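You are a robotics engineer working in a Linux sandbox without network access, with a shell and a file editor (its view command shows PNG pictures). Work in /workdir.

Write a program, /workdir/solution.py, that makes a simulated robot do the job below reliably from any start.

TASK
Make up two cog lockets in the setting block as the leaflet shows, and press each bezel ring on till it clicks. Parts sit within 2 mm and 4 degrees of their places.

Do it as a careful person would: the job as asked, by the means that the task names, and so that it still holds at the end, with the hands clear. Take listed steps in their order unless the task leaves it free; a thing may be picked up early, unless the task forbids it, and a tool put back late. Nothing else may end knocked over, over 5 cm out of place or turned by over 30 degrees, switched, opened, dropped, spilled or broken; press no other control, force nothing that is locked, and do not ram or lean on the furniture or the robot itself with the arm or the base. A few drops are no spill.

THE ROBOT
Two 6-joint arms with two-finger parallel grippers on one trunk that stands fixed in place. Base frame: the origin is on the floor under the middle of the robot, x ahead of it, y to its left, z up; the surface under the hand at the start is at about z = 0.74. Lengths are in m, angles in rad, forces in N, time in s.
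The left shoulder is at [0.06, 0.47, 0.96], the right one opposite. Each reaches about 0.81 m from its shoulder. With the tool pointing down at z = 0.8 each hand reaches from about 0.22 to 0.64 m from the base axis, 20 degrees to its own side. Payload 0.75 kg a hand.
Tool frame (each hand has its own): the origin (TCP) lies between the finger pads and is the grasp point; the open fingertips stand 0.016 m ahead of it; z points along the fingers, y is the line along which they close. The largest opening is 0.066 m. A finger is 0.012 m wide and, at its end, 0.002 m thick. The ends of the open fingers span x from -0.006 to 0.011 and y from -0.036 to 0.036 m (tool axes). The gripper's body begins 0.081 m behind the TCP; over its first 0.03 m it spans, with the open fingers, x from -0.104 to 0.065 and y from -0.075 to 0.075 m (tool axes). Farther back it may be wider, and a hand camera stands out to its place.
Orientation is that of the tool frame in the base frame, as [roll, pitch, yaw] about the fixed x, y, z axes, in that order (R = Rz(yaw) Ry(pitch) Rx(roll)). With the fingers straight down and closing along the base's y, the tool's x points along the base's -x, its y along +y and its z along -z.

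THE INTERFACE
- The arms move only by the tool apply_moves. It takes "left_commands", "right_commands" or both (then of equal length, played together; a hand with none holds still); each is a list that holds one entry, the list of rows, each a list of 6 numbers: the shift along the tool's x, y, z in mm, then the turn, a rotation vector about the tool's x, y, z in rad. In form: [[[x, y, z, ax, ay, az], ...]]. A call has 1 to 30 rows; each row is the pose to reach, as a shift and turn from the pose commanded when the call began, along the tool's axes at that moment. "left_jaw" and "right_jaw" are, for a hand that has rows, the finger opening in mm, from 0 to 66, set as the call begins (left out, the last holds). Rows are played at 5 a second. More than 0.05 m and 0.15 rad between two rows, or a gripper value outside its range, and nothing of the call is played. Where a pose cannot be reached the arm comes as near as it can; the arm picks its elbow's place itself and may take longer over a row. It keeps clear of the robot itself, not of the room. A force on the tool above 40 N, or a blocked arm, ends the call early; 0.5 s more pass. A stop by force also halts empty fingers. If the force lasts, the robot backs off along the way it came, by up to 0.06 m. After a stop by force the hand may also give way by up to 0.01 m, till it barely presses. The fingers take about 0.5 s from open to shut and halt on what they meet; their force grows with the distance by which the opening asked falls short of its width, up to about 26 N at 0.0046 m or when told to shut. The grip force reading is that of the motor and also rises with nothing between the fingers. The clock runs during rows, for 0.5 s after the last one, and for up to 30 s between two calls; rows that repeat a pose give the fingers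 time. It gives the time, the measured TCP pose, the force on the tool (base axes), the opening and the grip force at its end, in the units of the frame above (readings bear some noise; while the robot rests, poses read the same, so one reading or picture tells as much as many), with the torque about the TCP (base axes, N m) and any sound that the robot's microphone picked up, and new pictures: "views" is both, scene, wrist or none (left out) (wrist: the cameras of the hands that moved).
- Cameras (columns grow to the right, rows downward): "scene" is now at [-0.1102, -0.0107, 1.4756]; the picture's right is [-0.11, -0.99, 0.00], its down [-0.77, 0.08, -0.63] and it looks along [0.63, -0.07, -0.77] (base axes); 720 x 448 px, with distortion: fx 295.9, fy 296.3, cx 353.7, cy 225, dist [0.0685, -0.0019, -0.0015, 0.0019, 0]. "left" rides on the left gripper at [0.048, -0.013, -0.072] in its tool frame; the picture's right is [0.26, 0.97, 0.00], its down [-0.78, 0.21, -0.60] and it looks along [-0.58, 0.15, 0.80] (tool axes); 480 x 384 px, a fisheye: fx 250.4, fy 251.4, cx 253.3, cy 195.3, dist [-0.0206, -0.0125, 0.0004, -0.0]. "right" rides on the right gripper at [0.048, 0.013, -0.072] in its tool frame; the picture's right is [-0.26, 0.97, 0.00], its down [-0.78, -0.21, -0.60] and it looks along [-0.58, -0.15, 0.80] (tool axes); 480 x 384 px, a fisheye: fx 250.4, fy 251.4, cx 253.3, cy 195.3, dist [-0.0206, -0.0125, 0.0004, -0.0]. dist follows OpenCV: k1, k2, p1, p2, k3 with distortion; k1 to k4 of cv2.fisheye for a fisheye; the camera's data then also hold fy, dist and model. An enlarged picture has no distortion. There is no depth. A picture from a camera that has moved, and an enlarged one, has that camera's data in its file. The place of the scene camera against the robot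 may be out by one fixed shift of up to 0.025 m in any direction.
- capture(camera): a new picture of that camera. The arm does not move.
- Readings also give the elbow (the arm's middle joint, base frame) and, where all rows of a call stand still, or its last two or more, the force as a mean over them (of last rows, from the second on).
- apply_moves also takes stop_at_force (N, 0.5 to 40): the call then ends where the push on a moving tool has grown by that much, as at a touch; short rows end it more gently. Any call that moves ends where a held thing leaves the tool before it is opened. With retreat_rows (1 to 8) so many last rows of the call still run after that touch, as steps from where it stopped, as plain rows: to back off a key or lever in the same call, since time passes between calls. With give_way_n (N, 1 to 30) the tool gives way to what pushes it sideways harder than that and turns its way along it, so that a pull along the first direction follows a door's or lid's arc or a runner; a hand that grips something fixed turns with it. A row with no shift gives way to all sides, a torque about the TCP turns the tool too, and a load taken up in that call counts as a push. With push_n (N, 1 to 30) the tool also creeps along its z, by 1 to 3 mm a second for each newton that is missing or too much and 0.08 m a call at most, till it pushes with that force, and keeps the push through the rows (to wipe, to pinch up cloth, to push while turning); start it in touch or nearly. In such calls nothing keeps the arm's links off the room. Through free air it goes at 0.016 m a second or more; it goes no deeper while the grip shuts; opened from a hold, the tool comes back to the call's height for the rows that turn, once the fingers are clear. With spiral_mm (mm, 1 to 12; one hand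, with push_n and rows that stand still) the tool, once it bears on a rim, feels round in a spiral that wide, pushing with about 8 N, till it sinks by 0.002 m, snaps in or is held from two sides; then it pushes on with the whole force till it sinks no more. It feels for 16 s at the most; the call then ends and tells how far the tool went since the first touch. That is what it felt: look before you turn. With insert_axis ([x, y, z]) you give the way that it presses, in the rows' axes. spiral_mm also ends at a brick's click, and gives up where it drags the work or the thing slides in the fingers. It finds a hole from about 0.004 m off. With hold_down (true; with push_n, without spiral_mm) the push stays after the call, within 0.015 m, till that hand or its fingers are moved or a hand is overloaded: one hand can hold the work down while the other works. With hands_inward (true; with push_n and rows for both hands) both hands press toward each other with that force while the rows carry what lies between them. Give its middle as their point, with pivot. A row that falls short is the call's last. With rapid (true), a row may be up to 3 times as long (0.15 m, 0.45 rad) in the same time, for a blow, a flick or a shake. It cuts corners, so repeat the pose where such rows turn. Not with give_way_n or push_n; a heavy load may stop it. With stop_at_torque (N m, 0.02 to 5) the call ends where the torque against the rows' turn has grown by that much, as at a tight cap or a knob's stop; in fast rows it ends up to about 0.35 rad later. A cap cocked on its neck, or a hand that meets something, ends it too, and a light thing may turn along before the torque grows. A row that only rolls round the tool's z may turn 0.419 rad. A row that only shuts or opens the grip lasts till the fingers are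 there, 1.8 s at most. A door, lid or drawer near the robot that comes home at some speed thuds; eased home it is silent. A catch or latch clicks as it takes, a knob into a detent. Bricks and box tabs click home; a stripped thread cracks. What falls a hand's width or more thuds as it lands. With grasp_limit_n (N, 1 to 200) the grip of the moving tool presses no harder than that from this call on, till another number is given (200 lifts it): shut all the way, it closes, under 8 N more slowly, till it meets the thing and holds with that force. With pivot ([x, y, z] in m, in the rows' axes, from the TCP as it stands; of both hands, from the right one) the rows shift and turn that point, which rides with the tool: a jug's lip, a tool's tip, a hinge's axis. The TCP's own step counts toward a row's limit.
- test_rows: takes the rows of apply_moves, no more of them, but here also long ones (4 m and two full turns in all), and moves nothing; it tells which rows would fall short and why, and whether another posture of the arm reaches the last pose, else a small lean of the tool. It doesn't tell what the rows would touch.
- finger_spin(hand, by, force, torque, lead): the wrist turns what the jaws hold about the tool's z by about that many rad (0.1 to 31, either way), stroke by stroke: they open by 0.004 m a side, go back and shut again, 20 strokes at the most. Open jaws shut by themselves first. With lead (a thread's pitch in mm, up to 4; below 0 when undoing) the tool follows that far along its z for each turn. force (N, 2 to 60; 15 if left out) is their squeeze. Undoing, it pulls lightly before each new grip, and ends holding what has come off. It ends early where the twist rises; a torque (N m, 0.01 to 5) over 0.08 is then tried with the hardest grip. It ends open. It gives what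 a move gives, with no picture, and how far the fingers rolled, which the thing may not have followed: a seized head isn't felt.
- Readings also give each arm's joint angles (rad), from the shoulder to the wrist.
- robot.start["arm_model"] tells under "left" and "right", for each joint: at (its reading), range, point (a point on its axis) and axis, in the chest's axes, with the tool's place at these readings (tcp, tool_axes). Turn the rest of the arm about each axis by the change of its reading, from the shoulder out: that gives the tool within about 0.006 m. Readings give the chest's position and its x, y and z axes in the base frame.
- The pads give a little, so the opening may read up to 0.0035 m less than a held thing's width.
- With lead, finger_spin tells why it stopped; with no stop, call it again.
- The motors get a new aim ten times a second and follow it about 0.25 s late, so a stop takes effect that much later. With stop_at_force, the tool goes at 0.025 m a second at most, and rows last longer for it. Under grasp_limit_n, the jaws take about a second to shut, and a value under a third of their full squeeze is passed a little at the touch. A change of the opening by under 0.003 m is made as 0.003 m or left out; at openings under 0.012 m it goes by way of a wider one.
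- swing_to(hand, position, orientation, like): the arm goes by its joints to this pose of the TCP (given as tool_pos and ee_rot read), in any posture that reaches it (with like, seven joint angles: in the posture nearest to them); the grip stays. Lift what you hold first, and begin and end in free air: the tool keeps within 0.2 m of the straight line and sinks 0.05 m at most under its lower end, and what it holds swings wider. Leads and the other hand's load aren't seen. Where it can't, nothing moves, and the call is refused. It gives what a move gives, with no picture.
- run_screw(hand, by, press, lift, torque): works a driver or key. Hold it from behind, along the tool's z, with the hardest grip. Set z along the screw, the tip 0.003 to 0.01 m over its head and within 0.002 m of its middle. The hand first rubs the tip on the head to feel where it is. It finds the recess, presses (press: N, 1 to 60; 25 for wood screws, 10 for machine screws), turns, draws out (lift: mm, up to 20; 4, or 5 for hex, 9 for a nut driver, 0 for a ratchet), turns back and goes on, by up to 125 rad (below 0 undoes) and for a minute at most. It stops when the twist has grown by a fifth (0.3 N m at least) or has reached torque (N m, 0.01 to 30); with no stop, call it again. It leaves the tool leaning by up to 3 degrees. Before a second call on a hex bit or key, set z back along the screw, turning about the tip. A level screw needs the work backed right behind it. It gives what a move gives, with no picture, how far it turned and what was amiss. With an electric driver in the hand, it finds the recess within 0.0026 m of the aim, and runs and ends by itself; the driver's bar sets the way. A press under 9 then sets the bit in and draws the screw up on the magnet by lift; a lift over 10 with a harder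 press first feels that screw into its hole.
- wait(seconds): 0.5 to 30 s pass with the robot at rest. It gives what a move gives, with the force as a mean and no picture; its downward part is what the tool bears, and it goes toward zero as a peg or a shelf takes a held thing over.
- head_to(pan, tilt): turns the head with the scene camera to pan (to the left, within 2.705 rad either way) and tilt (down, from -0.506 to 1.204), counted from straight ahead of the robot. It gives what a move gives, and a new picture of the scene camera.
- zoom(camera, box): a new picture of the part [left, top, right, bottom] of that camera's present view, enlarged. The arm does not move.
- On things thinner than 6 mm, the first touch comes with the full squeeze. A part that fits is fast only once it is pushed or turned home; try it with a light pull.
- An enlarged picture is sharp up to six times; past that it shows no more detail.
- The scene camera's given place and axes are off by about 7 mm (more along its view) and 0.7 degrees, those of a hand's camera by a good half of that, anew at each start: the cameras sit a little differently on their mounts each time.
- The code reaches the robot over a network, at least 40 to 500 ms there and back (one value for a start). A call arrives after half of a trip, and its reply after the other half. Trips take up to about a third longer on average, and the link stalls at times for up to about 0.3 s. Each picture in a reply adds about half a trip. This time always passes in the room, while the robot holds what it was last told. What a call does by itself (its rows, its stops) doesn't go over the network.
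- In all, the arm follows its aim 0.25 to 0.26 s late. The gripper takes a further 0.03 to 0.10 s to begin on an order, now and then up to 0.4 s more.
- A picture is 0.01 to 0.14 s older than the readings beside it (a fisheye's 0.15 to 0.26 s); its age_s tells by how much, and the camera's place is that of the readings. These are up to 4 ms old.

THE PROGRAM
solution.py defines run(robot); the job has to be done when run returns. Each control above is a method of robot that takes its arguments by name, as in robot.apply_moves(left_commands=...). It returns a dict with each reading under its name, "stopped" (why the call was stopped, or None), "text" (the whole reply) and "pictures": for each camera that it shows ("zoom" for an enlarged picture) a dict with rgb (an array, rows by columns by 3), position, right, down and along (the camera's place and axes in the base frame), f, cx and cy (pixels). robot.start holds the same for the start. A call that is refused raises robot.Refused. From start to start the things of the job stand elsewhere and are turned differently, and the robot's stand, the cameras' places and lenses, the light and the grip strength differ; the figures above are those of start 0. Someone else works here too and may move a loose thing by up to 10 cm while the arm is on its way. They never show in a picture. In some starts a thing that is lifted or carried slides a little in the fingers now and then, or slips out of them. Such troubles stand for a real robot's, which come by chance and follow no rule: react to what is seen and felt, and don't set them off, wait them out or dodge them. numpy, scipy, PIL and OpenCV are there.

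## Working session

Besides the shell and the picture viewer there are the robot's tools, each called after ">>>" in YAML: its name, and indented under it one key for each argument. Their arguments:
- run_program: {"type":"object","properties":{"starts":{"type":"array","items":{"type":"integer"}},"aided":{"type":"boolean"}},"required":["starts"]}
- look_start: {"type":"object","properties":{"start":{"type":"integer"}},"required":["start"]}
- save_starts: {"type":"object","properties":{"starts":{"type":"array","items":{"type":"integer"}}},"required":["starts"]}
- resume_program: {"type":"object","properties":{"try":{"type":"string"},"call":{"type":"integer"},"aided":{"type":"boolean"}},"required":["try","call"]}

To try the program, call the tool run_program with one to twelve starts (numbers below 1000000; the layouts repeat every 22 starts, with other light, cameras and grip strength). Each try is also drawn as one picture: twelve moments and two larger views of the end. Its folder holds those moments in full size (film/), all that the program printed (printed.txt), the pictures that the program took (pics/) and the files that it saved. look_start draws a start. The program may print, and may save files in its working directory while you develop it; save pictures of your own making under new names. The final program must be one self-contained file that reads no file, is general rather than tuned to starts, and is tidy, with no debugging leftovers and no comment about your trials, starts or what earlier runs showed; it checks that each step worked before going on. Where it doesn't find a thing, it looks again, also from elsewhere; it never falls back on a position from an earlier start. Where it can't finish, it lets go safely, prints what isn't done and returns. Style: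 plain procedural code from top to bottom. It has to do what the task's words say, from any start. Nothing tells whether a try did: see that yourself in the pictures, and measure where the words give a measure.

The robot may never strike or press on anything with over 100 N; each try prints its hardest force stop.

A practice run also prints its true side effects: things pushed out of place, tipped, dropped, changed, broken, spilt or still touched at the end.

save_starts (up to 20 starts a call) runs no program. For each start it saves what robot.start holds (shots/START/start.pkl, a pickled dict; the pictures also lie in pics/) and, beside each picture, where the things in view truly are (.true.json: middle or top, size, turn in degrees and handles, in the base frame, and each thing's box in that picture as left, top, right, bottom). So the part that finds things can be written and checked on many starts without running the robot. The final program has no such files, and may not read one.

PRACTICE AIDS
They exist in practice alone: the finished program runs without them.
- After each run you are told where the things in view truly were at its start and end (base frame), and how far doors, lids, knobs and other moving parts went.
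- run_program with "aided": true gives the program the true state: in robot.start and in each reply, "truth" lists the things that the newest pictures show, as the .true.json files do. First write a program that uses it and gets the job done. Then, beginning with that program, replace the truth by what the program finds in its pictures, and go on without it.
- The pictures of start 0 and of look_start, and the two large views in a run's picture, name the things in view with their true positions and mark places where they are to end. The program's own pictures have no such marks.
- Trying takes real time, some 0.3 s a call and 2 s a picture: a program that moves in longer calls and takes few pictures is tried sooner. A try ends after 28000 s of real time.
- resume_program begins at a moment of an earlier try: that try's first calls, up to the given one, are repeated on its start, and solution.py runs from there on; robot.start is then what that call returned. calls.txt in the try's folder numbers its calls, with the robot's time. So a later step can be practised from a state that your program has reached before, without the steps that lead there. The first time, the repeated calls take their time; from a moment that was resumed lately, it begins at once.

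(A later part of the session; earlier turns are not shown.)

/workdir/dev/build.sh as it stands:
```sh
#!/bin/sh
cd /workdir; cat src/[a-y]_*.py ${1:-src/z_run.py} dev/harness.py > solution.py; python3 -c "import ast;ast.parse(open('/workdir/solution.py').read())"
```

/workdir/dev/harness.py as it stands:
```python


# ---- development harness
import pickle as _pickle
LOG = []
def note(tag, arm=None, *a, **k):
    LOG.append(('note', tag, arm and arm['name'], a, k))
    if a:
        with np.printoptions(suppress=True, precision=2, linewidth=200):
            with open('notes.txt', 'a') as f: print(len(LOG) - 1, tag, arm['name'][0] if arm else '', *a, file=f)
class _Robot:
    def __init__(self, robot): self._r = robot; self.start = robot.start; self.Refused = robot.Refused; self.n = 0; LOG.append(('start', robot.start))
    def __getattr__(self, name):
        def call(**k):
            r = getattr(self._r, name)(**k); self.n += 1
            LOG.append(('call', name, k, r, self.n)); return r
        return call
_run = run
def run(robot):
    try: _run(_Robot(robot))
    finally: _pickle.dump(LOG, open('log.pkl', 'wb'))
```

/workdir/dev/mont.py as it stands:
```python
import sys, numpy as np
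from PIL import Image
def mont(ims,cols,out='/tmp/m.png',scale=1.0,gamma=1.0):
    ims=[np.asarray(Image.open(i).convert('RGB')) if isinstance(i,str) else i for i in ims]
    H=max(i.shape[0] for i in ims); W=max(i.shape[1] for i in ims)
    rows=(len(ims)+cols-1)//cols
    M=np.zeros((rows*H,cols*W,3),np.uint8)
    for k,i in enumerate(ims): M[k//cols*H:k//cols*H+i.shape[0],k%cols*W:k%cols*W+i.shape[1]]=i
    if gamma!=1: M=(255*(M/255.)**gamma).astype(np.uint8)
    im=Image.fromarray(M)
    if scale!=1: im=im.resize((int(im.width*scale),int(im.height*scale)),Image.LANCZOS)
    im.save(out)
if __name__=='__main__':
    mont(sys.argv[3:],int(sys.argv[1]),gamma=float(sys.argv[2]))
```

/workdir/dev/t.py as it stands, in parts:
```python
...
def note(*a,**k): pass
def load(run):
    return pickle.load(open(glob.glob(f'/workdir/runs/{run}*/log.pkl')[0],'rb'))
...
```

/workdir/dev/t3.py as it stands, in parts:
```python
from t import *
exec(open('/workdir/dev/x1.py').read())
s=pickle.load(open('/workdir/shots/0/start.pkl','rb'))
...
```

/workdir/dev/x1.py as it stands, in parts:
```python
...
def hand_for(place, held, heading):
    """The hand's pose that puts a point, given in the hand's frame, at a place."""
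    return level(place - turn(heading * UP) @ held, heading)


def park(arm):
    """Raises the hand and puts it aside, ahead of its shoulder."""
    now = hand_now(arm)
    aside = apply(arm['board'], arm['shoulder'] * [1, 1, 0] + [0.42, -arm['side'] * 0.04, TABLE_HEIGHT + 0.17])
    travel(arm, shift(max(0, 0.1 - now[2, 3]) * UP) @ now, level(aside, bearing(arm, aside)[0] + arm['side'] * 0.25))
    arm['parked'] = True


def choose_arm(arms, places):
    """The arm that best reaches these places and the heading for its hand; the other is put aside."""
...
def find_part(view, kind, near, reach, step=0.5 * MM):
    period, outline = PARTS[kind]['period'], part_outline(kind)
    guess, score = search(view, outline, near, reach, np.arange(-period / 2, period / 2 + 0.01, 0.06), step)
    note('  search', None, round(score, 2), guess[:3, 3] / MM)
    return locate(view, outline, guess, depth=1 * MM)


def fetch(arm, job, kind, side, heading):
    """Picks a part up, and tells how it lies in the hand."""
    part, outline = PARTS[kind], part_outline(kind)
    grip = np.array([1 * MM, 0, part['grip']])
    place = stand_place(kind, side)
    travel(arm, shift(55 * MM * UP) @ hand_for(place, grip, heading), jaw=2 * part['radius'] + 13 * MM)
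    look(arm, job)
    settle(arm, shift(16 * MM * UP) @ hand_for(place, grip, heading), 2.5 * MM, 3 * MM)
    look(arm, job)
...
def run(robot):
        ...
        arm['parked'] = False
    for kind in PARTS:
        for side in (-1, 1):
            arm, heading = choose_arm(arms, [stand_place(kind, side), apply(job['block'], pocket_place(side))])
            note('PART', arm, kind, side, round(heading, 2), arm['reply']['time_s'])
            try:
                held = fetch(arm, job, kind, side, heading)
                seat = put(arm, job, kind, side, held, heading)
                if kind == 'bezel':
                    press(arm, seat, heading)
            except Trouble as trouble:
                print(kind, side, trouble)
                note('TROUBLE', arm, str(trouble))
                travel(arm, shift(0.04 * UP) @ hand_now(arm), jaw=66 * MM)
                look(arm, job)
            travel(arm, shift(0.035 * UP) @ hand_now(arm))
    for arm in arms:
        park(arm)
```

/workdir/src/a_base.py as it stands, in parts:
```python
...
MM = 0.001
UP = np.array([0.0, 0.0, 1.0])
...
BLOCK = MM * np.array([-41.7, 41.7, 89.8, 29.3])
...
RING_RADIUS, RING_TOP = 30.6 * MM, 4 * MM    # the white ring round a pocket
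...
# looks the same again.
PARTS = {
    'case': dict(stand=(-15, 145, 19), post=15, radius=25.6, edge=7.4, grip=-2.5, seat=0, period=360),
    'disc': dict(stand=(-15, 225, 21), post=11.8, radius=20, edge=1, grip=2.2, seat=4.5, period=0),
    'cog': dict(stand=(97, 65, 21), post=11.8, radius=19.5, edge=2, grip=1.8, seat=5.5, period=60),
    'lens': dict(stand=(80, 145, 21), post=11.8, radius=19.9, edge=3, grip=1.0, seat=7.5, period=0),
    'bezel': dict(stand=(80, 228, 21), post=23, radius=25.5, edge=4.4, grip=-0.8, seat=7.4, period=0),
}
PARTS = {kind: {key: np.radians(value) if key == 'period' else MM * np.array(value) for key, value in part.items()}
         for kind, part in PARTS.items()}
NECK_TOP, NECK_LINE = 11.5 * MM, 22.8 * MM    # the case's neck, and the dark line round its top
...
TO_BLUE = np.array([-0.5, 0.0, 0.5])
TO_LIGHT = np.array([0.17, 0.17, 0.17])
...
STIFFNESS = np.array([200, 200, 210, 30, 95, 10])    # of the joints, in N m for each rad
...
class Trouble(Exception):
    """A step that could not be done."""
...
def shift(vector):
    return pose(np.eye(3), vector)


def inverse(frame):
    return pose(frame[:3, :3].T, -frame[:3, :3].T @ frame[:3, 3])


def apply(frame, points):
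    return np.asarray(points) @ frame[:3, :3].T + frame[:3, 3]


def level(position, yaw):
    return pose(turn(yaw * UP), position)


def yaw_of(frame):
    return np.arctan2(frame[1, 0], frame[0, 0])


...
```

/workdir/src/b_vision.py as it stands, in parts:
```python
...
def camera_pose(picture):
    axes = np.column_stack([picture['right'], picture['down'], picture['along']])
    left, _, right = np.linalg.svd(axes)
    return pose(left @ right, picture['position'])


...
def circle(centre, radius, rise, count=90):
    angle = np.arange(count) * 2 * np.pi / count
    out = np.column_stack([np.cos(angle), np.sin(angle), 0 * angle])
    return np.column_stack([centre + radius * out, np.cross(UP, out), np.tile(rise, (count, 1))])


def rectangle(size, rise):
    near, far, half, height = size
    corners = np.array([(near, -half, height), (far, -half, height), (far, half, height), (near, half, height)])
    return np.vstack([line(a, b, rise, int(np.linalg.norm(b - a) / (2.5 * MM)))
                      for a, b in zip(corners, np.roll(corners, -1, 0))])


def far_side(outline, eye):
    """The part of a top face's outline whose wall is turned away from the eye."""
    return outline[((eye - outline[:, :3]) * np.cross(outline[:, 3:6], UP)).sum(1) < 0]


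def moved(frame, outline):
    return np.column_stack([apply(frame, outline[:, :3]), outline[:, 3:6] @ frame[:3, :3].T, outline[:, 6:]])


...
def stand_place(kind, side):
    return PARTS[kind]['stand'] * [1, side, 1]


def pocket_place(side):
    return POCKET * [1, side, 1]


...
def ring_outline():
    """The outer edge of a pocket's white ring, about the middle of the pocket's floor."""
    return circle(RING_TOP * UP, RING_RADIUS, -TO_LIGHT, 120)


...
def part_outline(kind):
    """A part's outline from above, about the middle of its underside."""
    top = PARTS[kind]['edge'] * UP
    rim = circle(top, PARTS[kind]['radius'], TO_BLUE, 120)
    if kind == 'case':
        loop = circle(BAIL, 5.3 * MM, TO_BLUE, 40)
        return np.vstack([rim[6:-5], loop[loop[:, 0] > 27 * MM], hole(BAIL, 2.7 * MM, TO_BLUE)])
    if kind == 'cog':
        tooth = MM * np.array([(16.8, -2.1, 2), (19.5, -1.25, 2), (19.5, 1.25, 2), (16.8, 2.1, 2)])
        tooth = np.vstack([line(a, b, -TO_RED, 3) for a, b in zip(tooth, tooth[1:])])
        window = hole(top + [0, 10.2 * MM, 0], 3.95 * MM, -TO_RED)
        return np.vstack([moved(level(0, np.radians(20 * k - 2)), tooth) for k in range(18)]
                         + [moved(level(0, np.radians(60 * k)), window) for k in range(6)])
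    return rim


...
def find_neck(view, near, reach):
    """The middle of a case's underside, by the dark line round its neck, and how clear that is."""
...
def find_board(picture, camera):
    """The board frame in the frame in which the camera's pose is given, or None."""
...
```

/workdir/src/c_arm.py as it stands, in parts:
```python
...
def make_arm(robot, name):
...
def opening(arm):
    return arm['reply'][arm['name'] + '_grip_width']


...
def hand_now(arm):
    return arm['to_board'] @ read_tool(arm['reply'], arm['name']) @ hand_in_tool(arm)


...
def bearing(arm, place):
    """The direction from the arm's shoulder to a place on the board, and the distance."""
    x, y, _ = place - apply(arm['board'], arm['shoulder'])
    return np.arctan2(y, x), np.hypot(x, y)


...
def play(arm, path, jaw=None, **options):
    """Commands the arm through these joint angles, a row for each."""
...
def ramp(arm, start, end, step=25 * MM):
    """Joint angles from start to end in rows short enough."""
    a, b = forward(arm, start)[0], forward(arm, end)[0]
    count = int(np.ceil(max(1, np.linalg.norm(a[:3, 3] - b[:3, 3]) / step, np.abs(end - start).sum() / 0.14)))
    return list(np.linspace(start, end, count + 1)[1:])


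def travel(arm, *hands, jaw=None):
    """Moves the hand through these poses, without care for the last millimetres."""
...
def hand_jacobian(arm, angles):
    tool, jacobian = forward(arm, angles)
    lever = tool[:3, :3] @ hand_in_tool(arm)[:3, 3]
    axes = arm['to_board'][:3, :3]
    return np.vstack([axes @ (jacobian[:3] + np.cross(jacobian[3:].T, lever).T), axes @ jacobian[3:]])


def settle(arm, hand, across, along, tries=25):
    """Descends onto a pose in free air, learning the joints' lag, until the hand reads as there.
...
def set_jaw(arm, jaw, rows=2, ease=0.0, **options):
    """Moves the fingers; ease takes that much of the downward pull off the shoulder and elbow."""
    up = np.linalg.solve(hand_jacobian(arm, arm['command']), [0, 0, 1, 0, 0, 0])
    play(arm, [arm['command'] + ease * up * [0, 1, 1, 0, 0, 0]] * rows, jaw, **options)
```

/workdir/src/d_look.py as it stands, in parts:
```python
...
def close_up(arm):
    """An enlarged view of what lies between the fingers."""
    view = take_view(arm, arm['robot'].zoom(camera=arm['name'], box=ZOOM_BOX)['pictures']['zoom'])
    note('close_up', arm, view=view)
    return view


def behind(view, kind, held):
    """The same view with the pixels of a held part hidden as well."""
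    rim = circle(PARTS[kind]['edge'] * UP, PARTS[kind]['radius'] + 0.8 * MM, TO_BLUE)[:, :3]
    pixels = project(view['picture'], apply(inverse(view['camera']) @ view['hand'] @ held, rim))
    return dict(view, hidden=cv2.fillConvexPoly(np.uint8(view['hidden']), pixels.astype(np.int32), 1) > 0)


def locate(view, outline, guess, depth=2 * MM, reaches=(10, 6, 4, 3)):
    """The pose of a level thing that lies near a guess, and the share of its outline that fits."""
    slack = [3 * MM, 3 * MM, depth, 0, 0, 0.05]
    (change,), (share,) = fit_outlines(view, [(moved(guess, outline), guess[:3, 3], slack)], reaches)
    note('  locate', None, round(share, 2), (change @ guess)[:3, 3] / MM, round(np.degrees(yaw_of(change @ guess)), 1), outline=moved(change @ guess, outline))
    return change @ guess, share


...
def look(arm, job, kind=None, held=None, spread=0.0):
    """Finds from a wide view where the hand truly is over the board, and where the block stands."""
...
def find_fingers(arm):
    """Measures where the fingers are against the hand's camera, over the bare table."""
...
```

View /tmp/m.png

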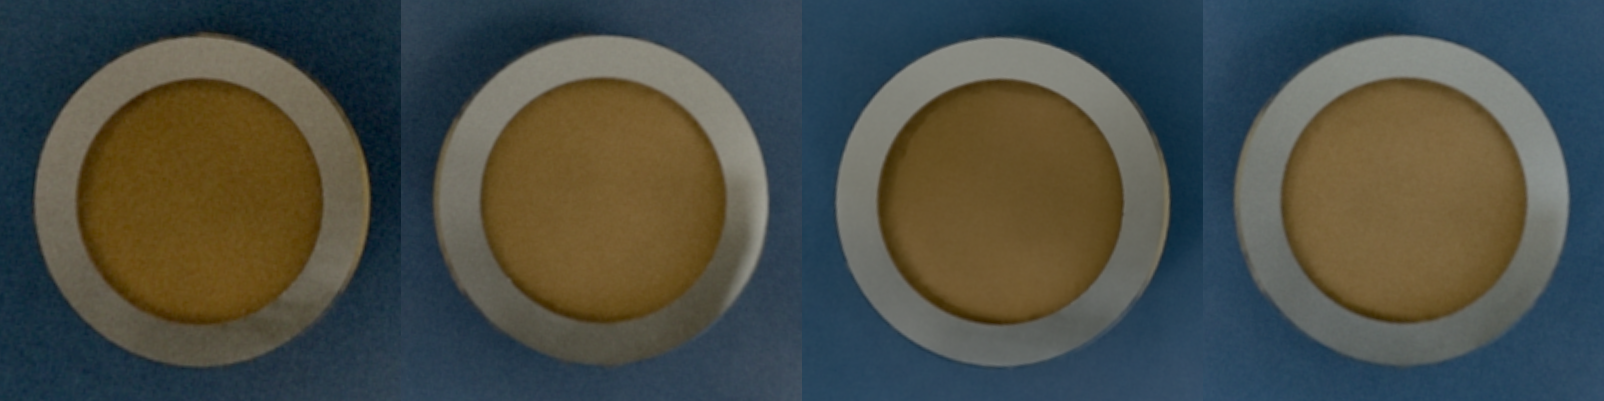

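```bash
cd /workdir && python3 - <<'E'
p='src/a_base.py'; s=open(p).read()
a=s.index("PARTS = {\n"); b=s.index("PARTS = {kind:")
s=s[:a]+"""PARTS = {
    'case': dict(stand=(-15, 145, 19), post=15, radius=25.6, edge=7.4, grip=2, seat=0, period=360),
    'disc': dict(stand=(-15, 225, 21), post=11.8, radius=20, edge=1, grip=7, seat=4.7, period=0),
    'cog': dict(stand=(97, 65, 21), post=11.8, radius=19.5, edge=2, grip=6.5, seat=6, period=60),
    'lens': dict(stand=(80, 145, 21), post=11.8, radius=19.9, edge=3, grip=6, seat=8.5, period=0),
    'bezel': dict(stand=(80, 228, 21), post=23, radius=25.3, edge=5.5, grip=3, seat=7.4, period=0),
}
"""+s[b:]
open(p,'w').write(s)
p='src/b_vision.py'; s=open(p).read()
s=s.replace("""    if kind == 'cog':
        tooth""","""    if kind == 'bezel':
        return circle(top, 18.5 * MM, TO_BLUE, 120)
    if kind == 'cog':
        tooth""")
open(p,'w').write(s)
s=open('dev/x1.py').read()
head=s[:s.index('def fetch')]
open('dev/y1.py','w').write(head+'''def rise(arm, height, jaw=None):
    """Lifts the hand to about this height over the table."""
    now = hand_now(arm)
    travel(arm, shift(max(0, height + 10 * MM - now[2, 3]) * UP) @ now, jaw=jaw)


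def let_go(arm):
    """Opens the fingers at the start of a slow lift, while friction still holds the joints."""
    play(arm, [arm['command'] - [0, 0.045, 0.012, 0, 0, 0]], 66 * MM, stop_at_force=40)


def fetch(arm, job, kind, side, heading):
    """Picks a part up, and tells how it lies in the hand."""
    part, outline = PARTS[kind], part_outline(kind)
    grip = np.array([1 * MM, 0, part['grip']])
    place = stand_place(kind, side)
    travel(arm, shift(55 * MM * UP) @ hand_for(place, grip, heading), jaw=2 * part['radius'] + 13 * MM)
    look(arm, job)
    settle(arm, shift(20 * MM * UP) @ hand_for(place, grip, heading), 2.5 * MM, 3 * MM)
    look(arm, job)
    found, share = find_part(close_up(arm), kind, place, 15 * MM)
    if share < 0.6:
        raise Trouble(f'the {kind} was not found')
    settle(arm, hand_for(found[:3, 3], grip, heading), 1.2 * MM, 1.2 * MM)
    set_jaw(arm, 0, 6, ease=6 * MM, grasp_limit_n=6)
    job['taken'].add((kind, side))
    view = close_up(arm)
    centred = apply(view['hand'], apply(inverse(view['hand']), found[:3, 3]) * [1, 0, 1])
    found, share = locate(view, outline, level(centred, yaw_of(found)))
    held = inverse(view['hand']) @ found
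    note('lifted', arm, held[:3, 3] / MM, round(np.degrees(yaw_of(held) + heading), 1), round(share, 2), round(opening(arm) / MM, 1))
    if share < 0.6 or opening(arm) < 2 * part['radius'] - 4 * MM:
        raise Trouble(f'the {kind} is not in the hand')
    rise(arm, 56 * MM)
    return held


def find_pocket(view, job, side):
    eye = apply(inverse(job['block']), view['camera'][:3, 3])
    edges = moved(shift(-pocket_place(side)), far_side(rectangle(BLOCK, TO_BLUE + TO_LIGHT), eye))
    return locate(view, np.vstack([ring_outline(), edges]), job['block'] @ shift(pocket_place(side)), reaches=(14, 8, 6, 4, 3))


def put(arm, job, kind, side, held, heading):
    """Holds a part just over its seat and lets it go."""
    part = PARTS[kind]
    rim = RING_TOP if kind == 'case' else NECK_TOP

    def above(seat, height):
        turned = yaw_of(job['block']) - yaw_of(held) if part['period'] else heading
        return hand_for(seat + (rim + 3 * MM + max(0, held[2, 3]) + height) * UP, held[:3, 3], turned)

    seat = apply(job['block'], pocket_place(side))
    travel(arm, above(seat * [1, 1, 0] + (52 * MM - rim) * UP, 11 * MM))
    look(arm, job, kind, held)
    seat = apply(job['block'], pocket_place(side))
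    settle(arm, above(seat, 4 * MM), 3 * MM, 3 * MM)
    look(arm, job, kind, held)
    for attempt in range(8):
        view = close_up(arm)
        if kind in ('disc', 'cog', 'bezel'):
            found, share = locate(view, part_outline(kind), view['hand'] @ held, reaches=(14, 8, 6, 4, 3))
            note('  held', arm, ((inverse(view['hand']) @ found) - held)[:3, 3] / MM, round(share, 2))
            if share > 0.6:
                held = inverse(view['hand']) @ found
        pocket, share = find_pocket(behind(view, kind, held), job, side)
        seat = pocket[:3, 3] + job['necks'][side]
        miss = above(seat, 0)[:3, 3] - view['hand'][:3, 3]
        miss[:2] = seat[:2] - (view['hand'] @ held)[:2, 3]
        note('over', arm, -miss / MM, round(np.degrees(yaw_of(view['hand'] @ held) - yaw_of(pocket)), 1), held=held)
        if np.hypot(*miss[:2]) < SLOPPY * MM and abs(miss[2]) < 2 * MM:
            break
        settle(arm, above(seat, 0), (SLOPPY - 0.1) * MM, 1.5 * MM)
    let_go(arm)
    view = close_up(arm)
    pocket, share = find_pocket(view, job, side)
    if kind != 'bezel':
        neck, clear = find_neck(view, pocket[:3, 3], 2.5 * MM)
        job['necks'][side] = neck - pocket[:3, 3]
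        note('released', arm, round(clear, 2), job['necks'][side] / MM, truth(arm, kind, side))
    else:
        found, share = locate(view, part_outline(kind), shift(job['necks'][side] + 9.5 * MM * UP) @ pocket)
        note('released', arm, round(share, 2), (found - pocket)[:3, 3] / MM, truth(arm, kind, side))
    return pocket[:3, 3] + job['necks'][side]


def press(arm, job, side, heading):
    """Presses a bezel straight down with both fingertips until it clicks."""
    name = arm['name']
    rise(arm, 56 * MM)
    travel(arm, level(apply(job['block'], pocket_place(side)) + 36 * MM * UP, heading))
    look(arm, job)
    settle(arm, level(apply(job['block'], pocket_place(side)) + 25 * MM * UP, heading), 3 * MM, 3 * MM)
    look(arm, job)
    seat = find_pocket(close_up(arm), job, side)[0][:3, 3] + job['necks'][side]
    set_jaw(arm, 42 * MM, grasp_limit_n=200)
    settle(arm, level(seat + 19.5 * MM * UP, heading), 0.8 * MM, 1.2 * MM)
    jacobian = hand_jacobian(arm, arm['command'])
    up = np.linalg.solve(jacobian, [0, 0, 1, 0, 0, 0])
    path = [arm['command'], arm['command'] - (hand_now(arm)[2, 3] - seat[2] - 14 * MM) * up]
    play(arm, ramp(arm, *path, 1.5 * MM) + [path[-1]] * 3)
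    for force in (10, 15, 20, 24, 28, 32, 35, 35):
        felt = arm['to_board'][:3, :3] @ arm['reply'][name + '_mean force']
        note('push', arm, force, felt, (hand_now(arm)[:3, 3] - seat) / MM, arm['reply'].get('heard'))
        if arm['reply'].get('heard'):
            break
        path.append(path[-1] + jacobian[:3].T @ ((felt - force * UP) * [0.25, 0.25, 0.9]) / STIFFNESS)
        if not play(arm, ramp(arm, *path[-2:], 2 * MM) + [path[-1]] * 3):
            note('push stopped', arm, arm['reply']['stopped'], arm['reply'].get('heard'))
            path = [arm['command']]
            break
    play(arm, path[::-1])
    rise(arm, 56 * MM)
    set_jaw(arm, 66 * MM)
    close_up(arm)
    note('pressed', arm, truth(arm, 'bezel', side), truth(arm, 'case', side), truth(arm, 'cog', side))


def truth(arm, kind, side):
    T = [e[3]['truth'] for e in LOG if e[0] == 'call' and e[3].get('truth')]
    if not T: return None
    B = [t for tt in [LOG[0][1]['truth']] + T for t in tt if t['name'] == 'setting block'][-1]
    c = np.array(B['centre']) + [0, side * 0.045, 0]
    word = {'case': 'locket case', 'disc': 'brass disc', 'cog': 'copper cog', 'lens': 'domed lens', 'bezel': 'bezel ring'}[kind]
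    C = sorted([t for t in T[-1] if word in t['name']], key=lambda t: np.hypot(*(t['centre'] - c)[:2]))
    return C and (kind, np.round((C[0]['centre'] - c * [1, 1, 0] - 0.771 * UP) / MM).astype(int).tolist(), C[0]['yaw'] - B['yaw'], C[0]['tilt'])


SLOPPY = 1.5


def run(robot):
    arms = [make_arm(robot, name) for name in ('right', 'left')]
    scene = robot.start['pictures']['scene']
    board = find_board(scene, camera_pose(scene))
    job = dict(taken=set(), block=np.eye(4), necks={1: np.zeros(3), -1: np.zeros(3)})
    for arm in arms:
        arm['board'] = arm['to_board'] = inverse(board)
        find_fingers(arm)
        arm['lean'] = 0.45
        place = np.array([-0.03, arm['side'] * 0.24, 0.16])
        travel(arm, level(place, bearing(arm, place)[0] + arm['side'] * 0.25))
        look(arm, job, spread=0.06)
        arm['board'] = arm['to_board']
        arm['parked'] = False
    for kind in PARTS:
        for side in (-1, 1):
            arm, heading = choose_arm(arms, [stand_place(kind, side), apply(job['block'], pocket_place(side))])
            note('PART', arm, kind, side, round(heading, 2), arm['reply']['time_s'])
            try:
                held = fetch(arm, job, kind, side, heading)
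                put(arm, job, kind, side, held, heading)
                if kind == 'bezel':
                    rise(arm, 70 * MM)
                    arm, heading = choose_arm(arms, [apply(job['block'], pocket_place(side))])
                    press(arm, job, side, heading)
            except Trouble as trouble:
                note('TROUBLE', arm, str(trouble)[:90], hand_now(arm)[:3, 3] / MM)
                rise(arm, 90 * MM, jaw=66 * MM)
                close_up(arm)
                look(arm, job)
                note('  fell', arm, truth(arm, kind, side))
            rise(arm, 70 * MM)
    for arm in arms:
        park(arm)
''')
E
sh dev/build.sh dev/y1.py
```

```text
(no output)
```

>>> run_program:
  starts: [0,1,2,3,4,5,8,9]
  aided: true

```text
start 0: the program ran to its end; ended at 501 s after 287 calls; force stops 0; side effects: none; picture: runs/023_start0/film.png
truly, at the start (base frame, m): locket case middle [0.471, 0.045, 0.765], turned -90.0 degrees; finished brass disc middle [0.467, 0.125, 0.761], turned -90.0 degrees; copper cog middle [0.579, -0.035, 0.762], turned -90.0 degrees; domed lens middle [0.562, 0.045, 0.765], turned -90.0 degrees; locket case middle [0.471, -0.245, 0.765], turned -90.0 degrees; finished brass disc middle [0.467, -0.325, 0.761], turned -90.0 degrees; copper cog middle [0.579, -0.165, 0.762], turned -90.0 degrees; domed lens middle [0.562, -0.245, 0.765], turned -90.0 degrees; bezel ring middle [0.562, 0.128, 0.764], turned -90.0 degrees; bezel ring middle [0.562, -0.328, 0.764], turned -90.0 degrees; setting block middle [0.482, -0.1, 0.762], turned -90.0 degrees; blue job board middle [0.517, -0.1, 0.752], turned -90.0 degrees; locket leaflet middle [0.768, -0.165, 0.873], turned -95.0 degrees
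truly, at the end (base frame, m): locket case middle [0.486, -0.056, 0.777], turned -92.0 degrees; finished brass disc middle [0.481, -0.055, 0.776], turned -90.0 degrees; copper cog middle [0.482, -0.055, 0.778], turned -91.0 degrees; domed lens middle [0.482, -0.055, 0.783], turned -93.0 degrees; locket case middle [0.486, -0.145, 0.777], turned -91.0 degrees; finished brass disc middle [0.482, -0.145, 0.776], turned -91.0 degrees; copper cog middle [0.481, -0.145, 0.778], turned -91.0 degrees; domed lens middle [0.482, -0.145, 0.783], turned -92.0 degrees; bezel ring middle [0.481, -0.055, 0.781], turned -91.0 degrees; bezel ring middle [0.481, -0.145, 0.781], turned -91.0 degrees; wax tin middle [0.462, -0.71, 0.748], turned -90.0 degrees; pendant box middle [0.372, -0.71, 0.749], turned -86.0 degrees; setting block middle [0.482, -0.1, 0.762], turned -90.0 degrees; blue job board middle [0.517, -0.1, 0.752], turned -90.0 degrees; teal mailer left inner wall middle [0.282, -0.736, 0.741], turned to -0.0 degrees (shut 90.0, open 0.0); locket leaflet middle [0.768, -0.165, 0.873], turned -95.0 degrees
truly, parts that move: teal mailer left inner wall turns from 90 (shut) to 0 (open) degrees: -0 at the start, -0 to -0 on the way, -0 at the end; teal mailer left wall top turns from 90 (shut) to 0 (open) degrees: -0 at the start, -0 to -0 on the way, -0 at the end

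start 1: the program ran to its end; ended at 591 s after 271 calls; force stops 0; side effects: none; picture: runs/023_start1/film.png
truly, at the start (base frame, m): locket case middle [0.471, 0.045, 0.765], turned -90.0 degrees; finished brass disc middle [0.467, 0.125, 0.761], turned -90.0 degrees; copper cog middle [0.579, -0.035, 0.762], turned -90.0 degrees; locket case middle [0.471, -0.245, 0.765], turned -90.0 degrees; finished brass disc middle [0.467, -0.325, 0.761], turned -90.0 degrees; copper cog middle [0.579, -0.165, 0.762], turned -90.0 degrees; domed lens middle [0.562, -0.245, 0.765], turned -90.0 degrees; bezel ring middle [0.562, 0.128, 0.764], turned -90.0 degrees; bezel ring middle [0.562, -0.328, 0.764], turned -90.0 degrees; setting block middle [0.482, -0.1, 0.762], turned -90.0 degrees; blue job board middle [0.517, -0.1, 0.752], turned -90.0 degrees
truly, at the end (base frame, m): locket case middle [0.486, -0.056, 0.777], turned -91.0 degrees; finished brass disc middle [0.482, -0.056, 0.776], turned -90.0 degrees; copper cog middle [0.483, -0.055, 0.778], turned -89.0 degrees; domed lens middle [0.486, -0.057, 0.786], turned -90.0 degrees; locket case middle [0.486, -0.145, 0.777], turned -90.0 degrees; finished brass disc middle [0.482, -0.146, 0.776], turned -90.0 degrees; copper cog middle [0.482, -0.145, 0.778], turned -89.0 degrees; domed lens middle [0.482, -0.145, 0.783], turned -91.0 degrees; bezel ring middle [0.561, 0.127, 0.764], turned -89.0 degrees; bezel ring middle [0.482, -0.145, 0.781], turned -90.0 degrees; wax tin middle [0.462, -0.71, 0.748], turned -90.0 degrees; pendant box middle [0.372, -0.71, 0.749], turned -86.0 degrees; setting block middle [0.482, -0.1, 0.762], turned -90.0 degrees; blue job board middle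 [0.517, -0.1, 0.752], turned -90.0 degrees; teal mailer left inner wall middle [0.282, -0.736, 0.741], turned to -0.0 degrees (shut 90.0, open 0.0); teal mailer left lid wing middle [0.437, -0.814, 0.741], turned to 0.0 degrees (shut 90.0, open 0.0)
truly, parts that move: teal mailer left inner wall turns from 90 (shut) to 0 (open) degrees: -0 at the start, -0 to -0 on the way, -0 at the end; teal mailer left wall top turns from 90 (shut) to 0 (open) degrees: -0 at the start, -0 to -0 on the way, -0 at the end; teal mailer left lid wing turns from 90 (shut) to 0 (open) degrees: 0 at the start, 0 to 0 on the way, 0 at the end

start 2: the program ran to its end; ended at 611 s after 305 calls; force stops 0; side effects: none; picture: runs/023_start2/film.png
truly, at the start (base frame, m): locket case middle [0.471, 0.045, 0.765], turned -90.0 degrees; finished brass disc middle [0.467, 0.125, 0.761], turned -90.0 degrees; copper cog middle [0.579, -0.035, 0.762], turned -90.0 degrees; locket case middle [0.471, -0.245, 0.765], turned -90.0 degrees; finished brass disc middle [0.467, -0.325, 0.761], turned -90.0 degrees; copper cog middle [0.579, -0.165, 0.762], turned -90.0 degrees; domed lens middle [0.562, -0.245, 0.765], turned -90.0 degrees; bezel ring middle [0.562, 0.128, 0.764], turned -90.0 degrees; bezel ring middle [0.562, -0.328, 0.764], turned -90.0 degrees; setting block middle [0.482, -0.1, 0.762], turned -90.0 degrees; blue job board middle [0.517, -0.1, 0.752], turned -90.0 degrees
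truly, at the end (base frame, m): locket case middle [0.486, -0.056, 0.777], turned -91.0 degrees; finished brass disc middle [0.482, -0.056, 0.776], turned -92.0 degrees; copper cog middle [0.483, -0.055, 0.778], turned -90.0 degrees; domed lens middle [0.482, -0.056, 0.783], turned -90.0 degrees; locket case middle [0.486, -0.145, 0.777], turned -89.0 degrees; finished brass disc middle [0.481, -0.145, 0.776], turned -88.0 degrees; copper cog middle [0.481, -0.145, 0.778], turned -89.0 degrees; domed lens middle [0.482, -0.146, 0.783], turned -88.0 degrees; bezel ring middle [0.481, -0.056, 0.781], turned -90.0 degrees; bezel ring middle [0.481, -0.146, 0.781], turned -89.0 degrees; wax tin middle [0.462, -0.71, 0.748], turned -90.0 degrees; pendant box middle [0.372, -0.71, 0.749], turned -86.0 degrees; setting block middle [0.482, -0.1, 0.762], turned -90.0 degrees; blue job board middle [0.517, -0.1, 0.752], turned -90.0 degrees; teal mailer left inner wall middle [0.282, -0.736, 0.741], turned to -0.0 degrees (shut 90.0, open 0.0); locket leaflet middle [0.781, -0.187, 0.873], turned -93.0 degrees
truly, parts that move: teal mailer left inner wall turns from 90 (shut) to 0 (open) degrees: -0 at the start, -0 to -0 on the way, -0 at the end; teal mailer left wall top turns from 90 (shut) to 0 (open) degrees: -0 at the start, -0 to -0 on the way, -0 at the end

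start 3: the program ran to its end; ended at 525 s after 276 calls; force stops 0; side effects: none; picture: runs/023_start3/film.png
truly, at the start (base frame, m): locket case middle [0.471, 0.045, 0.765], turned -90.0 degrees; finished brass disc middle [0.467, 0.125, 0.761], turned -90.0 degrees; copper cog middle [0.579, -0.035, 0.762], turned -90.0 degrees; domed lens middle [0.562, 0.045, 0.765], turned -90.0 degrees; locket case middle [0.471, -0.245, 0.765], turned -90.0 degrees; finished brass disc middle [0.467, -0.325, 0.761], turned -90.0 degrees; copper cog middle [0.579, -0.165, 0.762], turned -90.0 degrees; domed lens middle [0.562, -0.245, 0.765], turned -90.0 degrees; bezel ring middle [0.562, 0.128, 0.764], turned -90.0 degrees; bezel ring middle [0.562, -0.328, 0.764], turned -90.0 degrees; setting block middle [0.482, -0.1, 0.762], turned -90.0 degrees; blue job board middle [0.517, -0.1, 0.752], turned -90.0 degrees
truly, at the end (base frame, m): locket case middle [0.487, -0.055, 0.777], turned -92.0 degrees; finished brass disc middle [0.482, -0.055, 0.776], turned -94.0 degrees; copper cog middle [0.483, -0.054, 0.778], turned -89.0 degrees; domed lens middle [0.482, -0.055, 0.783], turned -89.0 degrees; locket case middle [0.486, -0.146, 0.777], turned -91.0 degrees; finished brass disc middle [0.481, -0.146, 0.776], turned -91.0 degrees; copper cog middle [0.481, -0.146, 0.778], turned -89.0 degrees; domed lens middle [0.482, -0.145, 0.783], turned -91.0 degrees; bezel ring middle [0.525, 0.027, 0.752], turned -90.0 degrees; bezel ring middle [0.482, -0.146, 0.781], turned -89.0 degrees; wax tin middle [0.462, -0.71, 0.748], turned -90.0 degrees; pendant box middle [0.372, -0.71, 0.749], turned -86.0 degrees; setting block middle [0.482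, -0.1, 0.762], turned -90.0 degrees; blue job board middle [0.517, -0.1, 0.752], turned -90.0 degrees; teal mailer left inner wall middle [0.282, -0.736, 0.741], turned to -0.0 degrees (shut 90.0, open 0.0); locket leaflet middle [0.781, -0.166, 0.873], turned -94.0 degrees
truly, parts that move: teal mailer left inner wall turns from 90 (shut) to 0 (open) degrees: -0 at the start, -0 to -0 on the way, -0 at the end; teal mailer left wall top turns from 90 (shut) to 0 (open) degrees: -0 at the start, -0 to -0 on the way, -0 at the end

start 4: the program ran to its end; ended at 559 s after 298 calls; force stops 0; side effects: none; picture: runs/023_start4/film.png
truly, at the start (base frame, m): locket case middle [0.471, 0.045, 0.765], turned -90.0 degrees; finished brass disc middle [0.467, 0.125, 0.761], turned -90.0 degrees; copper cog middle [0.579, -0.035, 0.762], turned -90.0 degrees; domed lens middle [0.562, 0.045, 0.765], turned -90.0 degrees; locket case middle [0.471, -0.245, 0.765], turned -90.0 degrees; finished brass disc middle [0.467, -0.325, 0.761], turned -90.0 degrees; copper cog middle [0.579, -0.165, 0.762], turned -90.0 degrees; domed lens middle [0.562, -0.245, 0.765], turned -90.0 degrees; bezel ring middle [0.562, 0.128, 0.764], turned -90.0 degrees; bezel ring middle [0.562, -0.328, 0.764], turned -90.0 degrees; setting block middle [0.482, -0.1, 0.762], turned -90.0 degrees; blue job board middle [0.517, -0.1, 0.752], turned -90.0 degrees
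truly, at the end (base frame, m): locket case middle [0.486, -0.056, 0.777], turned -89.0 degrees; finished brass disc middle [0.482, -0.056, 0.776], turned -90.0 degrees; copper cog middle [0.481, -0.056, 0.778], turned -88.0 degrees; domed lens middle [0.482, -0.055, 0.783], turned -86.0 degrees; locket case middle [0.486, -0.145, 0.777], turned -88.0 degrees; finished brass disc middle [0.481, -0.145, 0.776], turned -88.0 degrees; copper cog middle [0.482, -0.144, 0.778], turned -88.0 degrees; domed lens middle [0.481, -0.145, 0.783], turned -88.0 degrees; bezel ring middle [0.484, -0.06, 0.783], turned -91.0 degrees; bezel ring middle [0.481, -0.145, 0.781], turned -91.0 degrees; wax tin middle [0.462, -0.71, 0.748], turned -90.0 degrees; pendant box middle [0.372, -0.71, 0.749], turned -86.0 degrees; setting block middle [0.482, -0.1, 0.762], turned -90.0 degrees; blue job board middle [0.517, -0.1, 0.752], turned -90.0 degrees; teal mailer left inner wall middle [0.282, -0.736, 0.741], turned to -0.0 degrees (shut 90.0, open 0.0); teal mailer left wall top middle [0.282, -0.765, 0.741], turned to -0.0 degrees (shut 90.0, open 0.0)
truly, parts that move: teal mailer left inner wall turns from 90 (shut) to 0 (open) degrees: -0 at the start, -0 to -0 on the way, -0 at the end; teal mailer left wall top turns from 90 (shut) to 0 (open) degrees: -0 at the start, -0 to -0 on the way, -0 at the end; teal mailer left lid wing turns from 90 (shut) to 0 (open) degrees: 0 at the start, 0 to 0 on the way, 0 at the end

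start 5: the program ran to its end; ended at 642 s after 332 calls; force stops 0; side effects: none; picture: runs/023_start5/film.png
truly, at the start (base frame, m): locket case middle [0.471, 0.045, 0.765], turned -90.0 degrees; finished brass disc middle [0.467, 0.125, 0.761], turned -90.0 degrees; copper cog middle [0.579, -0.035, 0.762], turned -90.0 degrees; domed lens middle [0.562, 0.045, 0.765], turned -90.0 degrees; locket case middle [0.471, -0.245, 0.765], turned -90.0 degrees; finished brass disc middle [0.467, -0.325, 0.761], turned -90.0 degrees; copper cog middle [0.579, -0.165, 0.762], turned -90.0 degrees; domed lens middle [0.562, -0.245, 0.765], turned -90.0 degrees; bezel ring middle [0.562, 0.128, 0.764], turned -90.0 degrees; bezel ring middle [0.562, -0.328, 0.764], turned -90.0 degrees; teal mailer left inner wall middle [0.282, -0.736, 0.741], turned to -0.0 degrees (shut 90.0, open 0.0); teal mailer left wall top middle [0.282, -0.765, 0.741], turned to -0.0 degrees (shut 90.0, open 0.0); pendant box middle [0.372, -0.71, 0.749], turned -86.0 degrees; teal mailer left outer wall middle [0.282, -0.795, 0.741], turned to -0.0 degrees (shut 90.0, open 0.0); teal mailer left back ear middle [0.359, -0.803, 0.741], turned to 0.0 degrees (shut 90.0, open 0.0); teal mailer left front ear middle [0.205, -0.803, 0.741], turned to -0.0 degrees (shut 90.0, open 0.0)
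truly, at the end (base frame, m): locket case middle [0.459, -0.058, 0.777], turned -81.0 degrees; finished brass disc middle [0.455, -0.059, 0.776], turned -81.0 degrees; copper cog middle [0.515, -0.04, 0.75], turned -83.0 degrees; domed lens middle [0.515, -0.032, 0.755], turned -62.0 degrees; locket case middle [0.477, -0.148, 0.777], turned -81.0 degrees; finished brass disc middle [0.473, -0.148, 0.776], turned -80.0 degrees; copper cog middle [0.473, -0.147, 0.778], turned -80.0 degrees; domed lens middle [0.482, -0.148, 0.786], turned -98.0 degrees; bezel ring middle [0.455, -0.059, 0.781], turned -92.0 degrees; bezel ring middle [0.472, -0.15, 0.786], turned -91.0 degrees; wax tin middle [0.462, -0.71, 0.748], turned -90.0 degrees; pendant box middle [0.372, -0.71, 0.749], turned -86.0 degrees; setting block middle [0.464, -0.104, 0.762], turned -79.0 degrees; blue job board middle [0.516, -0.1, 0.752], turned -90.0 degrees; teal mailer left inner wall middle [0.282, -0.736, 0.741], turned to -0.0 degrees (shut 90.0, open 0.0); teal mailer left wall top middle [0.282, -0.765, 0.741], turned to -0.0 degrees (shut 90.0, open 0.0)
truly, parts that move: teal mailer left inner wall turns from 90 (shut) to 0 (open) degrees: -0 at the start, -0 to -0 on the way, -0 at the end; teal mailer left wall top turns from 90 (shut) to 0 (open) degrees: -0 at the start, -0 to -0 on the way, -0 at the end; teal mailer left outer wall turns from 90 (shut) to 0 (open) degrees: -0 at the start, -0 to -0 on the way, -0 at the end; teal mailer left back ear turns from 90 (shut) to 0 (open) degrees: 0 at the start, 0 to 0 on the way, 0 at the end; teal mailer left front ear turns from 90 (shut) to 0 (open) degrees: -0 at the start, -0 to -0 on the way, -0 at the end; teal mailer left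 lid wing turns from 90 (shut) to 0 (open) degrees: 0 at the start, 0 to 0 on the way, 0 at the end

start 8: the program ran to its end; ended at 582 s after 296 calls; force stops 0; side effects: none; picture: runs/023_start8/film.png
truly, at the start (base frame, m): locket case middle [0.471, 0.095, 0.765], turned -90.0 degrees; finished brass disc middle [0.467, 0.175, 0.761], turned -90.0 degrees; copper cog middle [0.579, 0.015, 0.762], turned -90.0 degrees; domed lens middle [0.562, 0.095, 0.765], turned -90.0 degrees; locket case middle [0.471, -0.195, 0.765], turned -90.0 degrees; finished brass disc middle [0.467, -0.275, 0.761], turned -90.0 degrees; copper cog middle [0.579, -0.115, 0.762], turned -90.0 degrees; domed lens middle [0.562, -0.195, 0.765], turned -90.0 degrees; bezel ring middle [0.562, 0.178, 0.764], turned -90.0 degrees; bezel ring middle [0.562, -0.278, 0.764], turned -90.0 degrees; setting block middle [0.482, -0.05, 0.762], turned -90.0 degrees; blue job board middle [0.517, -0.05, 0.752], turned -90.0 degrees
truly, at the end (base frame, m): locket case middle [0.486, -0.004, 0.777], turned -91.0 degrees; finished brass disc middle [0.482, -0.004, 0.776], turned -91.0 degrees; copper cog middle [0.483, -0.005, 0.778], turned -91.0 degrees; domed lens middle [0.482, -0.004, 0.783], turned -92.0 degrees; locket case middle [0.485, -0.095, 0.777], turned -88.0 degrees; finished brass disc middle [0.481, -0.095, 0.776], turned -88.0 degrees; copper cog middle [0.482, -0.094, 0.778], turned -88.0 degrees; domed lens middle [0.481, -0.095, 0.783], turned -88.0 degrees; bezel ring middle [0.482, -0.004, 0.781], turned -94.0 degrees; bezel ring middle [0.481, -0.095, 0.781], turned -88.0 degrees; wax tin middle [0.462, -0.66, 0.748], turned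 -90.0 degrees; pendant box middle [0.372, -0.66, 0.749], turned -86.0 degrees; teal mailer left inner wall middle [0.282, -0.686, 0.741], turned to -0.0 degrees (shut 90.0, open 0.0); teal mailer left lid wing middle [0.437, -0.764, 0.741], turned to 0.0 degrees (shut 90.0, open 0.0); teal mailer left wall top middle [0.282, -0.715, 0.741], turned to -0.0 degrees (shut 90.0, open 0.0); teal mailer left back ear middle [0.359, -0.753, 0.741], turned to 0.0 degrees (shut 90.0, open 0.0)
truly, parts that move: teal mailer left inner wall turns from 90 (shut) to 0 (open) degrees: -0 at the start, -0 to -0 on the way, -0 at the end; teal mailer left wall top turns from 90 (shut) to 0 (open) degrees: -0 at the start, -0 to -0 on the way, -0 at the end; teal mailer left lid wing turns from 90 (shut) to 0 (open) degrees: 0 at the start, 0 to 0 on the way, 0 at the end; teal mailer left back ear turns from 90 (shut) to 0 (open) degrees: 0 at the start, 0 to 0 on the way, 0 at the end

start 9: the program ran to its end; ended at 518 s after 303 calls; force stops 0; side effects: none; picture: runs/023_start9/film.png
truly, at the start (base frame, m): locket case middle [0.471, 0.045, 0.765], turned -90.0 degrees; finished brass disc middle [0.467, 0.125, 0.761], turned -90.0 degrees; copper cog middle [0.579, -0.035, 0.762], turned -90.0 degrees; domed lens middle [0.562, 0.045, 0.765], turned -90.0 degrees; locket case middle [0.471, -0.245, 0.765], turned -90.0 degrees; finished brass disc middle [0.467, -0.325, 0.761], turned -90.0 degrees; copper cog middle [0.579, -0.165, 0.762], turned -90.0 degrees; domed lens middle [0.562, -0.245, 0.765], turned -90.0 degrees; bezel ring middle [0.562, 0.128, 0.764], turned -90.0 degrees; bezel ring middle [0.562, -0.328, 0.764],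 turned -90.0 degrees; setting block middle [0.482, -0.1, 0.762], turned -90.0 degrees; blue job board middle [0.517, -0.1, 0.752], turned -90.0 degrees
truly, at the end (base frame, m): locket case middle [0.486, -0.055, 0.777], turned -90.0 degrees; finished brass disc middle [0.482, -0.055, 0.776], turned -91.0 degrees; copper cog middle [0.481, -0.054, 0.778], turned -90.0 degrees; domed lens middle [0.482, -0.055, 0.783], turned -92.0 degrees; locket case middle [0.486, -0.145, 0.777], turned -90.0 degrees; finished brass disc middle [0.481, -0.145, 0.776], turned -92.0 degrees; copper cog middle [0.48, -0.145, 0.778], turned -91.0 degrees; domed lens middle [0.481, -0.145, 0.783], turned -90.0 degrees; bezel ring middle [0.481, -0.055, 0.781], turned -100.0 degrees; bezel ring middle [0.481, -0.145, 0.781], turned -91.0 degrees; wax tin middle [0.462, -0.71, 0.748], turned -90.0 degrees; pendant box middle [0.372, -0.71, 0.749], turned -86.0 degrees; setting block middle [0.482, -0.099, 0.762], turned -90.0 degrees; blue job board middle [0.517, -0.1, 0.752], turned -90.0 degrees; teal mailer left inner wall middle [0.282, -0.736, 0.741], turned to -0.0 degrees (shut 90.0, open 0.0); teal mailer left lid wing middle [0.437, -0.814, 0.741], turned to 0.0 degrees (shut 90.0, open 0.0)
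truly, parts that move: teal mailer left inner wall turns from 90 (shut) to 0 (open) degrees: -0 at the start, -0 to -0 on the way, -0 at the end; teal mailer left wall top turns from 90 (shut) to 0 (open) degrees: -0 at the start, -0 to -0 on the way, -0 at the end; teal mailer left lid wing turns from 90 (shut) to 0 (open) degrees: 0 at the start, 0 to 0 on the way, 0 at the end
```

```bash
cd /workdir; cat > dev/t26.py <<'E'
exec(open('/workdir/dev/t.py').read())
np.set_printoptions(precision=1)
for run in sorted(glob.glob(f'/workdir/runs/{sys.argv[1]}*')):
    L=pickle.load(open(run+'/log.pkl','rb')); print(run[-10:])
    for i,e in enumerate(L):
        if e[0]!='note': continue
        if e[1]=='PART': t=f'{e[2][0]} {e[3][0][:4]:4s}{e[3][1]:2d}'; ch=np.zeros(3); o=None
        if e[1]=='lifted': h=e[3][0]
        if e[1]=='  held' and e[3][1]>0.6: ch=ch+e[3][0]
        if e[1]=='over': o=e[3][0]
        if e[1]=='released':
            tr=e[3][-1]; ok=tr and abs(tr[1][2]-dict(case=6,disc=5,cog=7,lens=12,bezel=12)[tr[0]])<=(1 if tr[0]=='bezel' else 0) and tr[3]<2
            if not ok or np.hypot(*o[:2])>1.3 or np.abs(ch).max()>0.8: print('  ',i,t,'held',h,'slide',ch,'over',o,tr and tr[1:],'' if ok else '<<<')
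        if e[1] in('TROUBLE','  fell','push stopped'): print('  ',i,t,e[1],*e[3])
        if e[1]=='push': p=e[3]
        if e[1]=='pressed': print('     press',e[2][0],p[1],p[2][2].round(1),p[3])
E
python3 dev/t26.py 023
```

```text
023_start0
   484 r beze-1 held [-0.6 -0.   2.3] slide [ 0.8 -0.1  0.1] over [0.9 0.5 1.4] ([0, 0, 12], -1.0, 0) 
     press r [-0.3 -0.7 19.6] 13.2 snap
     press r [ 0.8  0.6 24.1] 13.7 snap
023_start1
   452 l lens 1 held [3.4 0.1 6. ] slide [0. 0. 0.] over [-0.8  0.5  0.8] ([5, -2, 15], 0.0, 8) <<<
   516 r beze-1 held [-0.1 -0.   4. ] slide [-0.1 -0.   0.8] over [0.7 0.  1.7] ([0, 0, 12], 0.0, 0) 
     press r [ 0.2  0.3 18.5] 12.6 snap
   580 l beze 1 TROUBLE the left arm cannot reach its goal [ 75.1 226.5  49.6]
   586 l beze 1   fell ('bezel', [0, -90, 10], 0.0, 0)
023_start2
   175 r disc-1 held [-0.4 -0.1  6.5] slide [ 0.   0.1 -0.9] over [ 0.7 -0.4  0.5] ([0, 0, 5], 1.0, 0) 
     press r [-0.3  0.  22.5] 12.7 snap
     press r [-0.1 -1.1 24. ] 12.9 snap
023_start3
   118 r case 1 held [-0.9  0.1  1.7] slide [0. 0. 0.] over [1.1 0.4 1.3] ([6, 1, 8], -3.0, 4) <<<
   191 r disc-1 held [ 0.7 -0.1  7.6] slide [-0.2  0.4 -1.4] over [ 0.7 -0.5 -0.3] ([-1, -1, 5], -1.0, 0) 
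     press r [ 0.1  0.4 18.8] 12.9 snap
   589 l beze 1 TROUBLE the left arm was stopped: stopped in row 12 (left hand): the held thing left the tool; the [23.3 79.7 65.7]
   595 l beze 1   fell ('bezel', [0, -91, 10], 1.0, 0)
023_start4
   378 r lens-1 held [ 1.9 -0.   5.8] slide [0. 0. 0.] over [-0.3  1.4 -0.1] ([0, -1, 12], 0.0, 0) 
   490 r beze-1 held [ 0.8 -0.1  2.1] slide [ 0.2 -0.1  1.1] over [-0.4  1.1  1. ] ([0, 1, 12], -1.0, 0) 
     press r [-3.3 -2.1 23.4] 13.0 snap
   590 l beze 1 held [ 0.9 -0.1  2.3] slide [1.6 0.  0. ] over [ 1.1 -0.7 -0.5] ([2, -1, 13], -1.0, 5) <<<
     press r [-1.8 -0.2 35.5] 10.6 None
023_start5
   359 r cog  1 held [-0.1  0.1  5.5] slide [ 0.1  0.  -0.1] over [ 0.1  0.9 -1. ] ([51, 19, -21], -5.0, 0) <<<
   424 r lens-1 held [0.4 0.1 6.8] slide [0. 0. 0.] over [-0.7  1.  -1.1] ([24, -2, 15], -29.0, 0) <<<
   508 l lens 1 held [ 1.2 -0.   6.1] slide [0. 0. 0.] over [-0.6  1.3  0.2] ([51, 27, -16], 17.0, 0) <<<
   570 r beze-1 held [-0.2  0.1  1.9] slide [0. 0. 0.] over [-0.1 -1.4  0.1] ([7, 2, 16], -18.0, 12) <<<
     press r [ 4.   3.5 34.2] 18.7 None
   683 l beze 1 held [ 0.7 -0.1  2.3] slide [ 1.3 -0.2 -2.2] over [-0.1 -0.1  1.1] ([-8, -2, 12], -15.0, 0) 
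     press r [ 3.9  3.2 21.9] 13.8 snap
023_start8
   181 r disc-1 held [ 0.5 -0.1  6.9] slide [-0.   0.3 -1. ] over [0.5 0.6 0.7] ([-1, 0, 5], 0.0, 0) 
   382 r lens-1 held [ 2.  -0.1  6. ] slide [0. 0. 0.] over [ 1.2 -0.6 -0. ] ([-1, 0, 12], 0.0, 0) 
   489 r beze-1 held [2.2 0.  2.4] slide [ 0.2 -0.6 -3. ] over [-0.4 -0.8 -0.7] ([0, 0, 12], 0.0, 0) 
     press r [ 1.7  1.1 23.7] 13.1 snap
     press l [-3.4  5.3 23.4] 12.8 snap
023_start9
   61 r case-1 held [-0.   0.1  1.5] slide [0. 0. 0.] over [-0.7 -1.1  1.5] ([4, 0, 6], 2.0, 0) 
   169 r disc-1 held [-2.  -0.2  6.1] slide [-0.4  0.3 -1.2] over [-0.   1.   1.4] ([0, 0, 5], 0.0, 0) 
   453 l lens 1 held [1.7 0.  5.9] slide [0. 0. 0.] over [-0.9 -0.3 -1.2] ([1, 2, 14], 0.0, 5) <<<
     press r [-0.7 -0.6 19.8] 13.3 snap
   617 l beze 1 held [ 0.5 -0.   2. ] slide [3.9 0.  0.6] over [-0.1  1.3 -1.5] ([0, 0, 12], -10.0, 0) 
     press r [-3.6 -3.5 20.4] 13.0 snap
```

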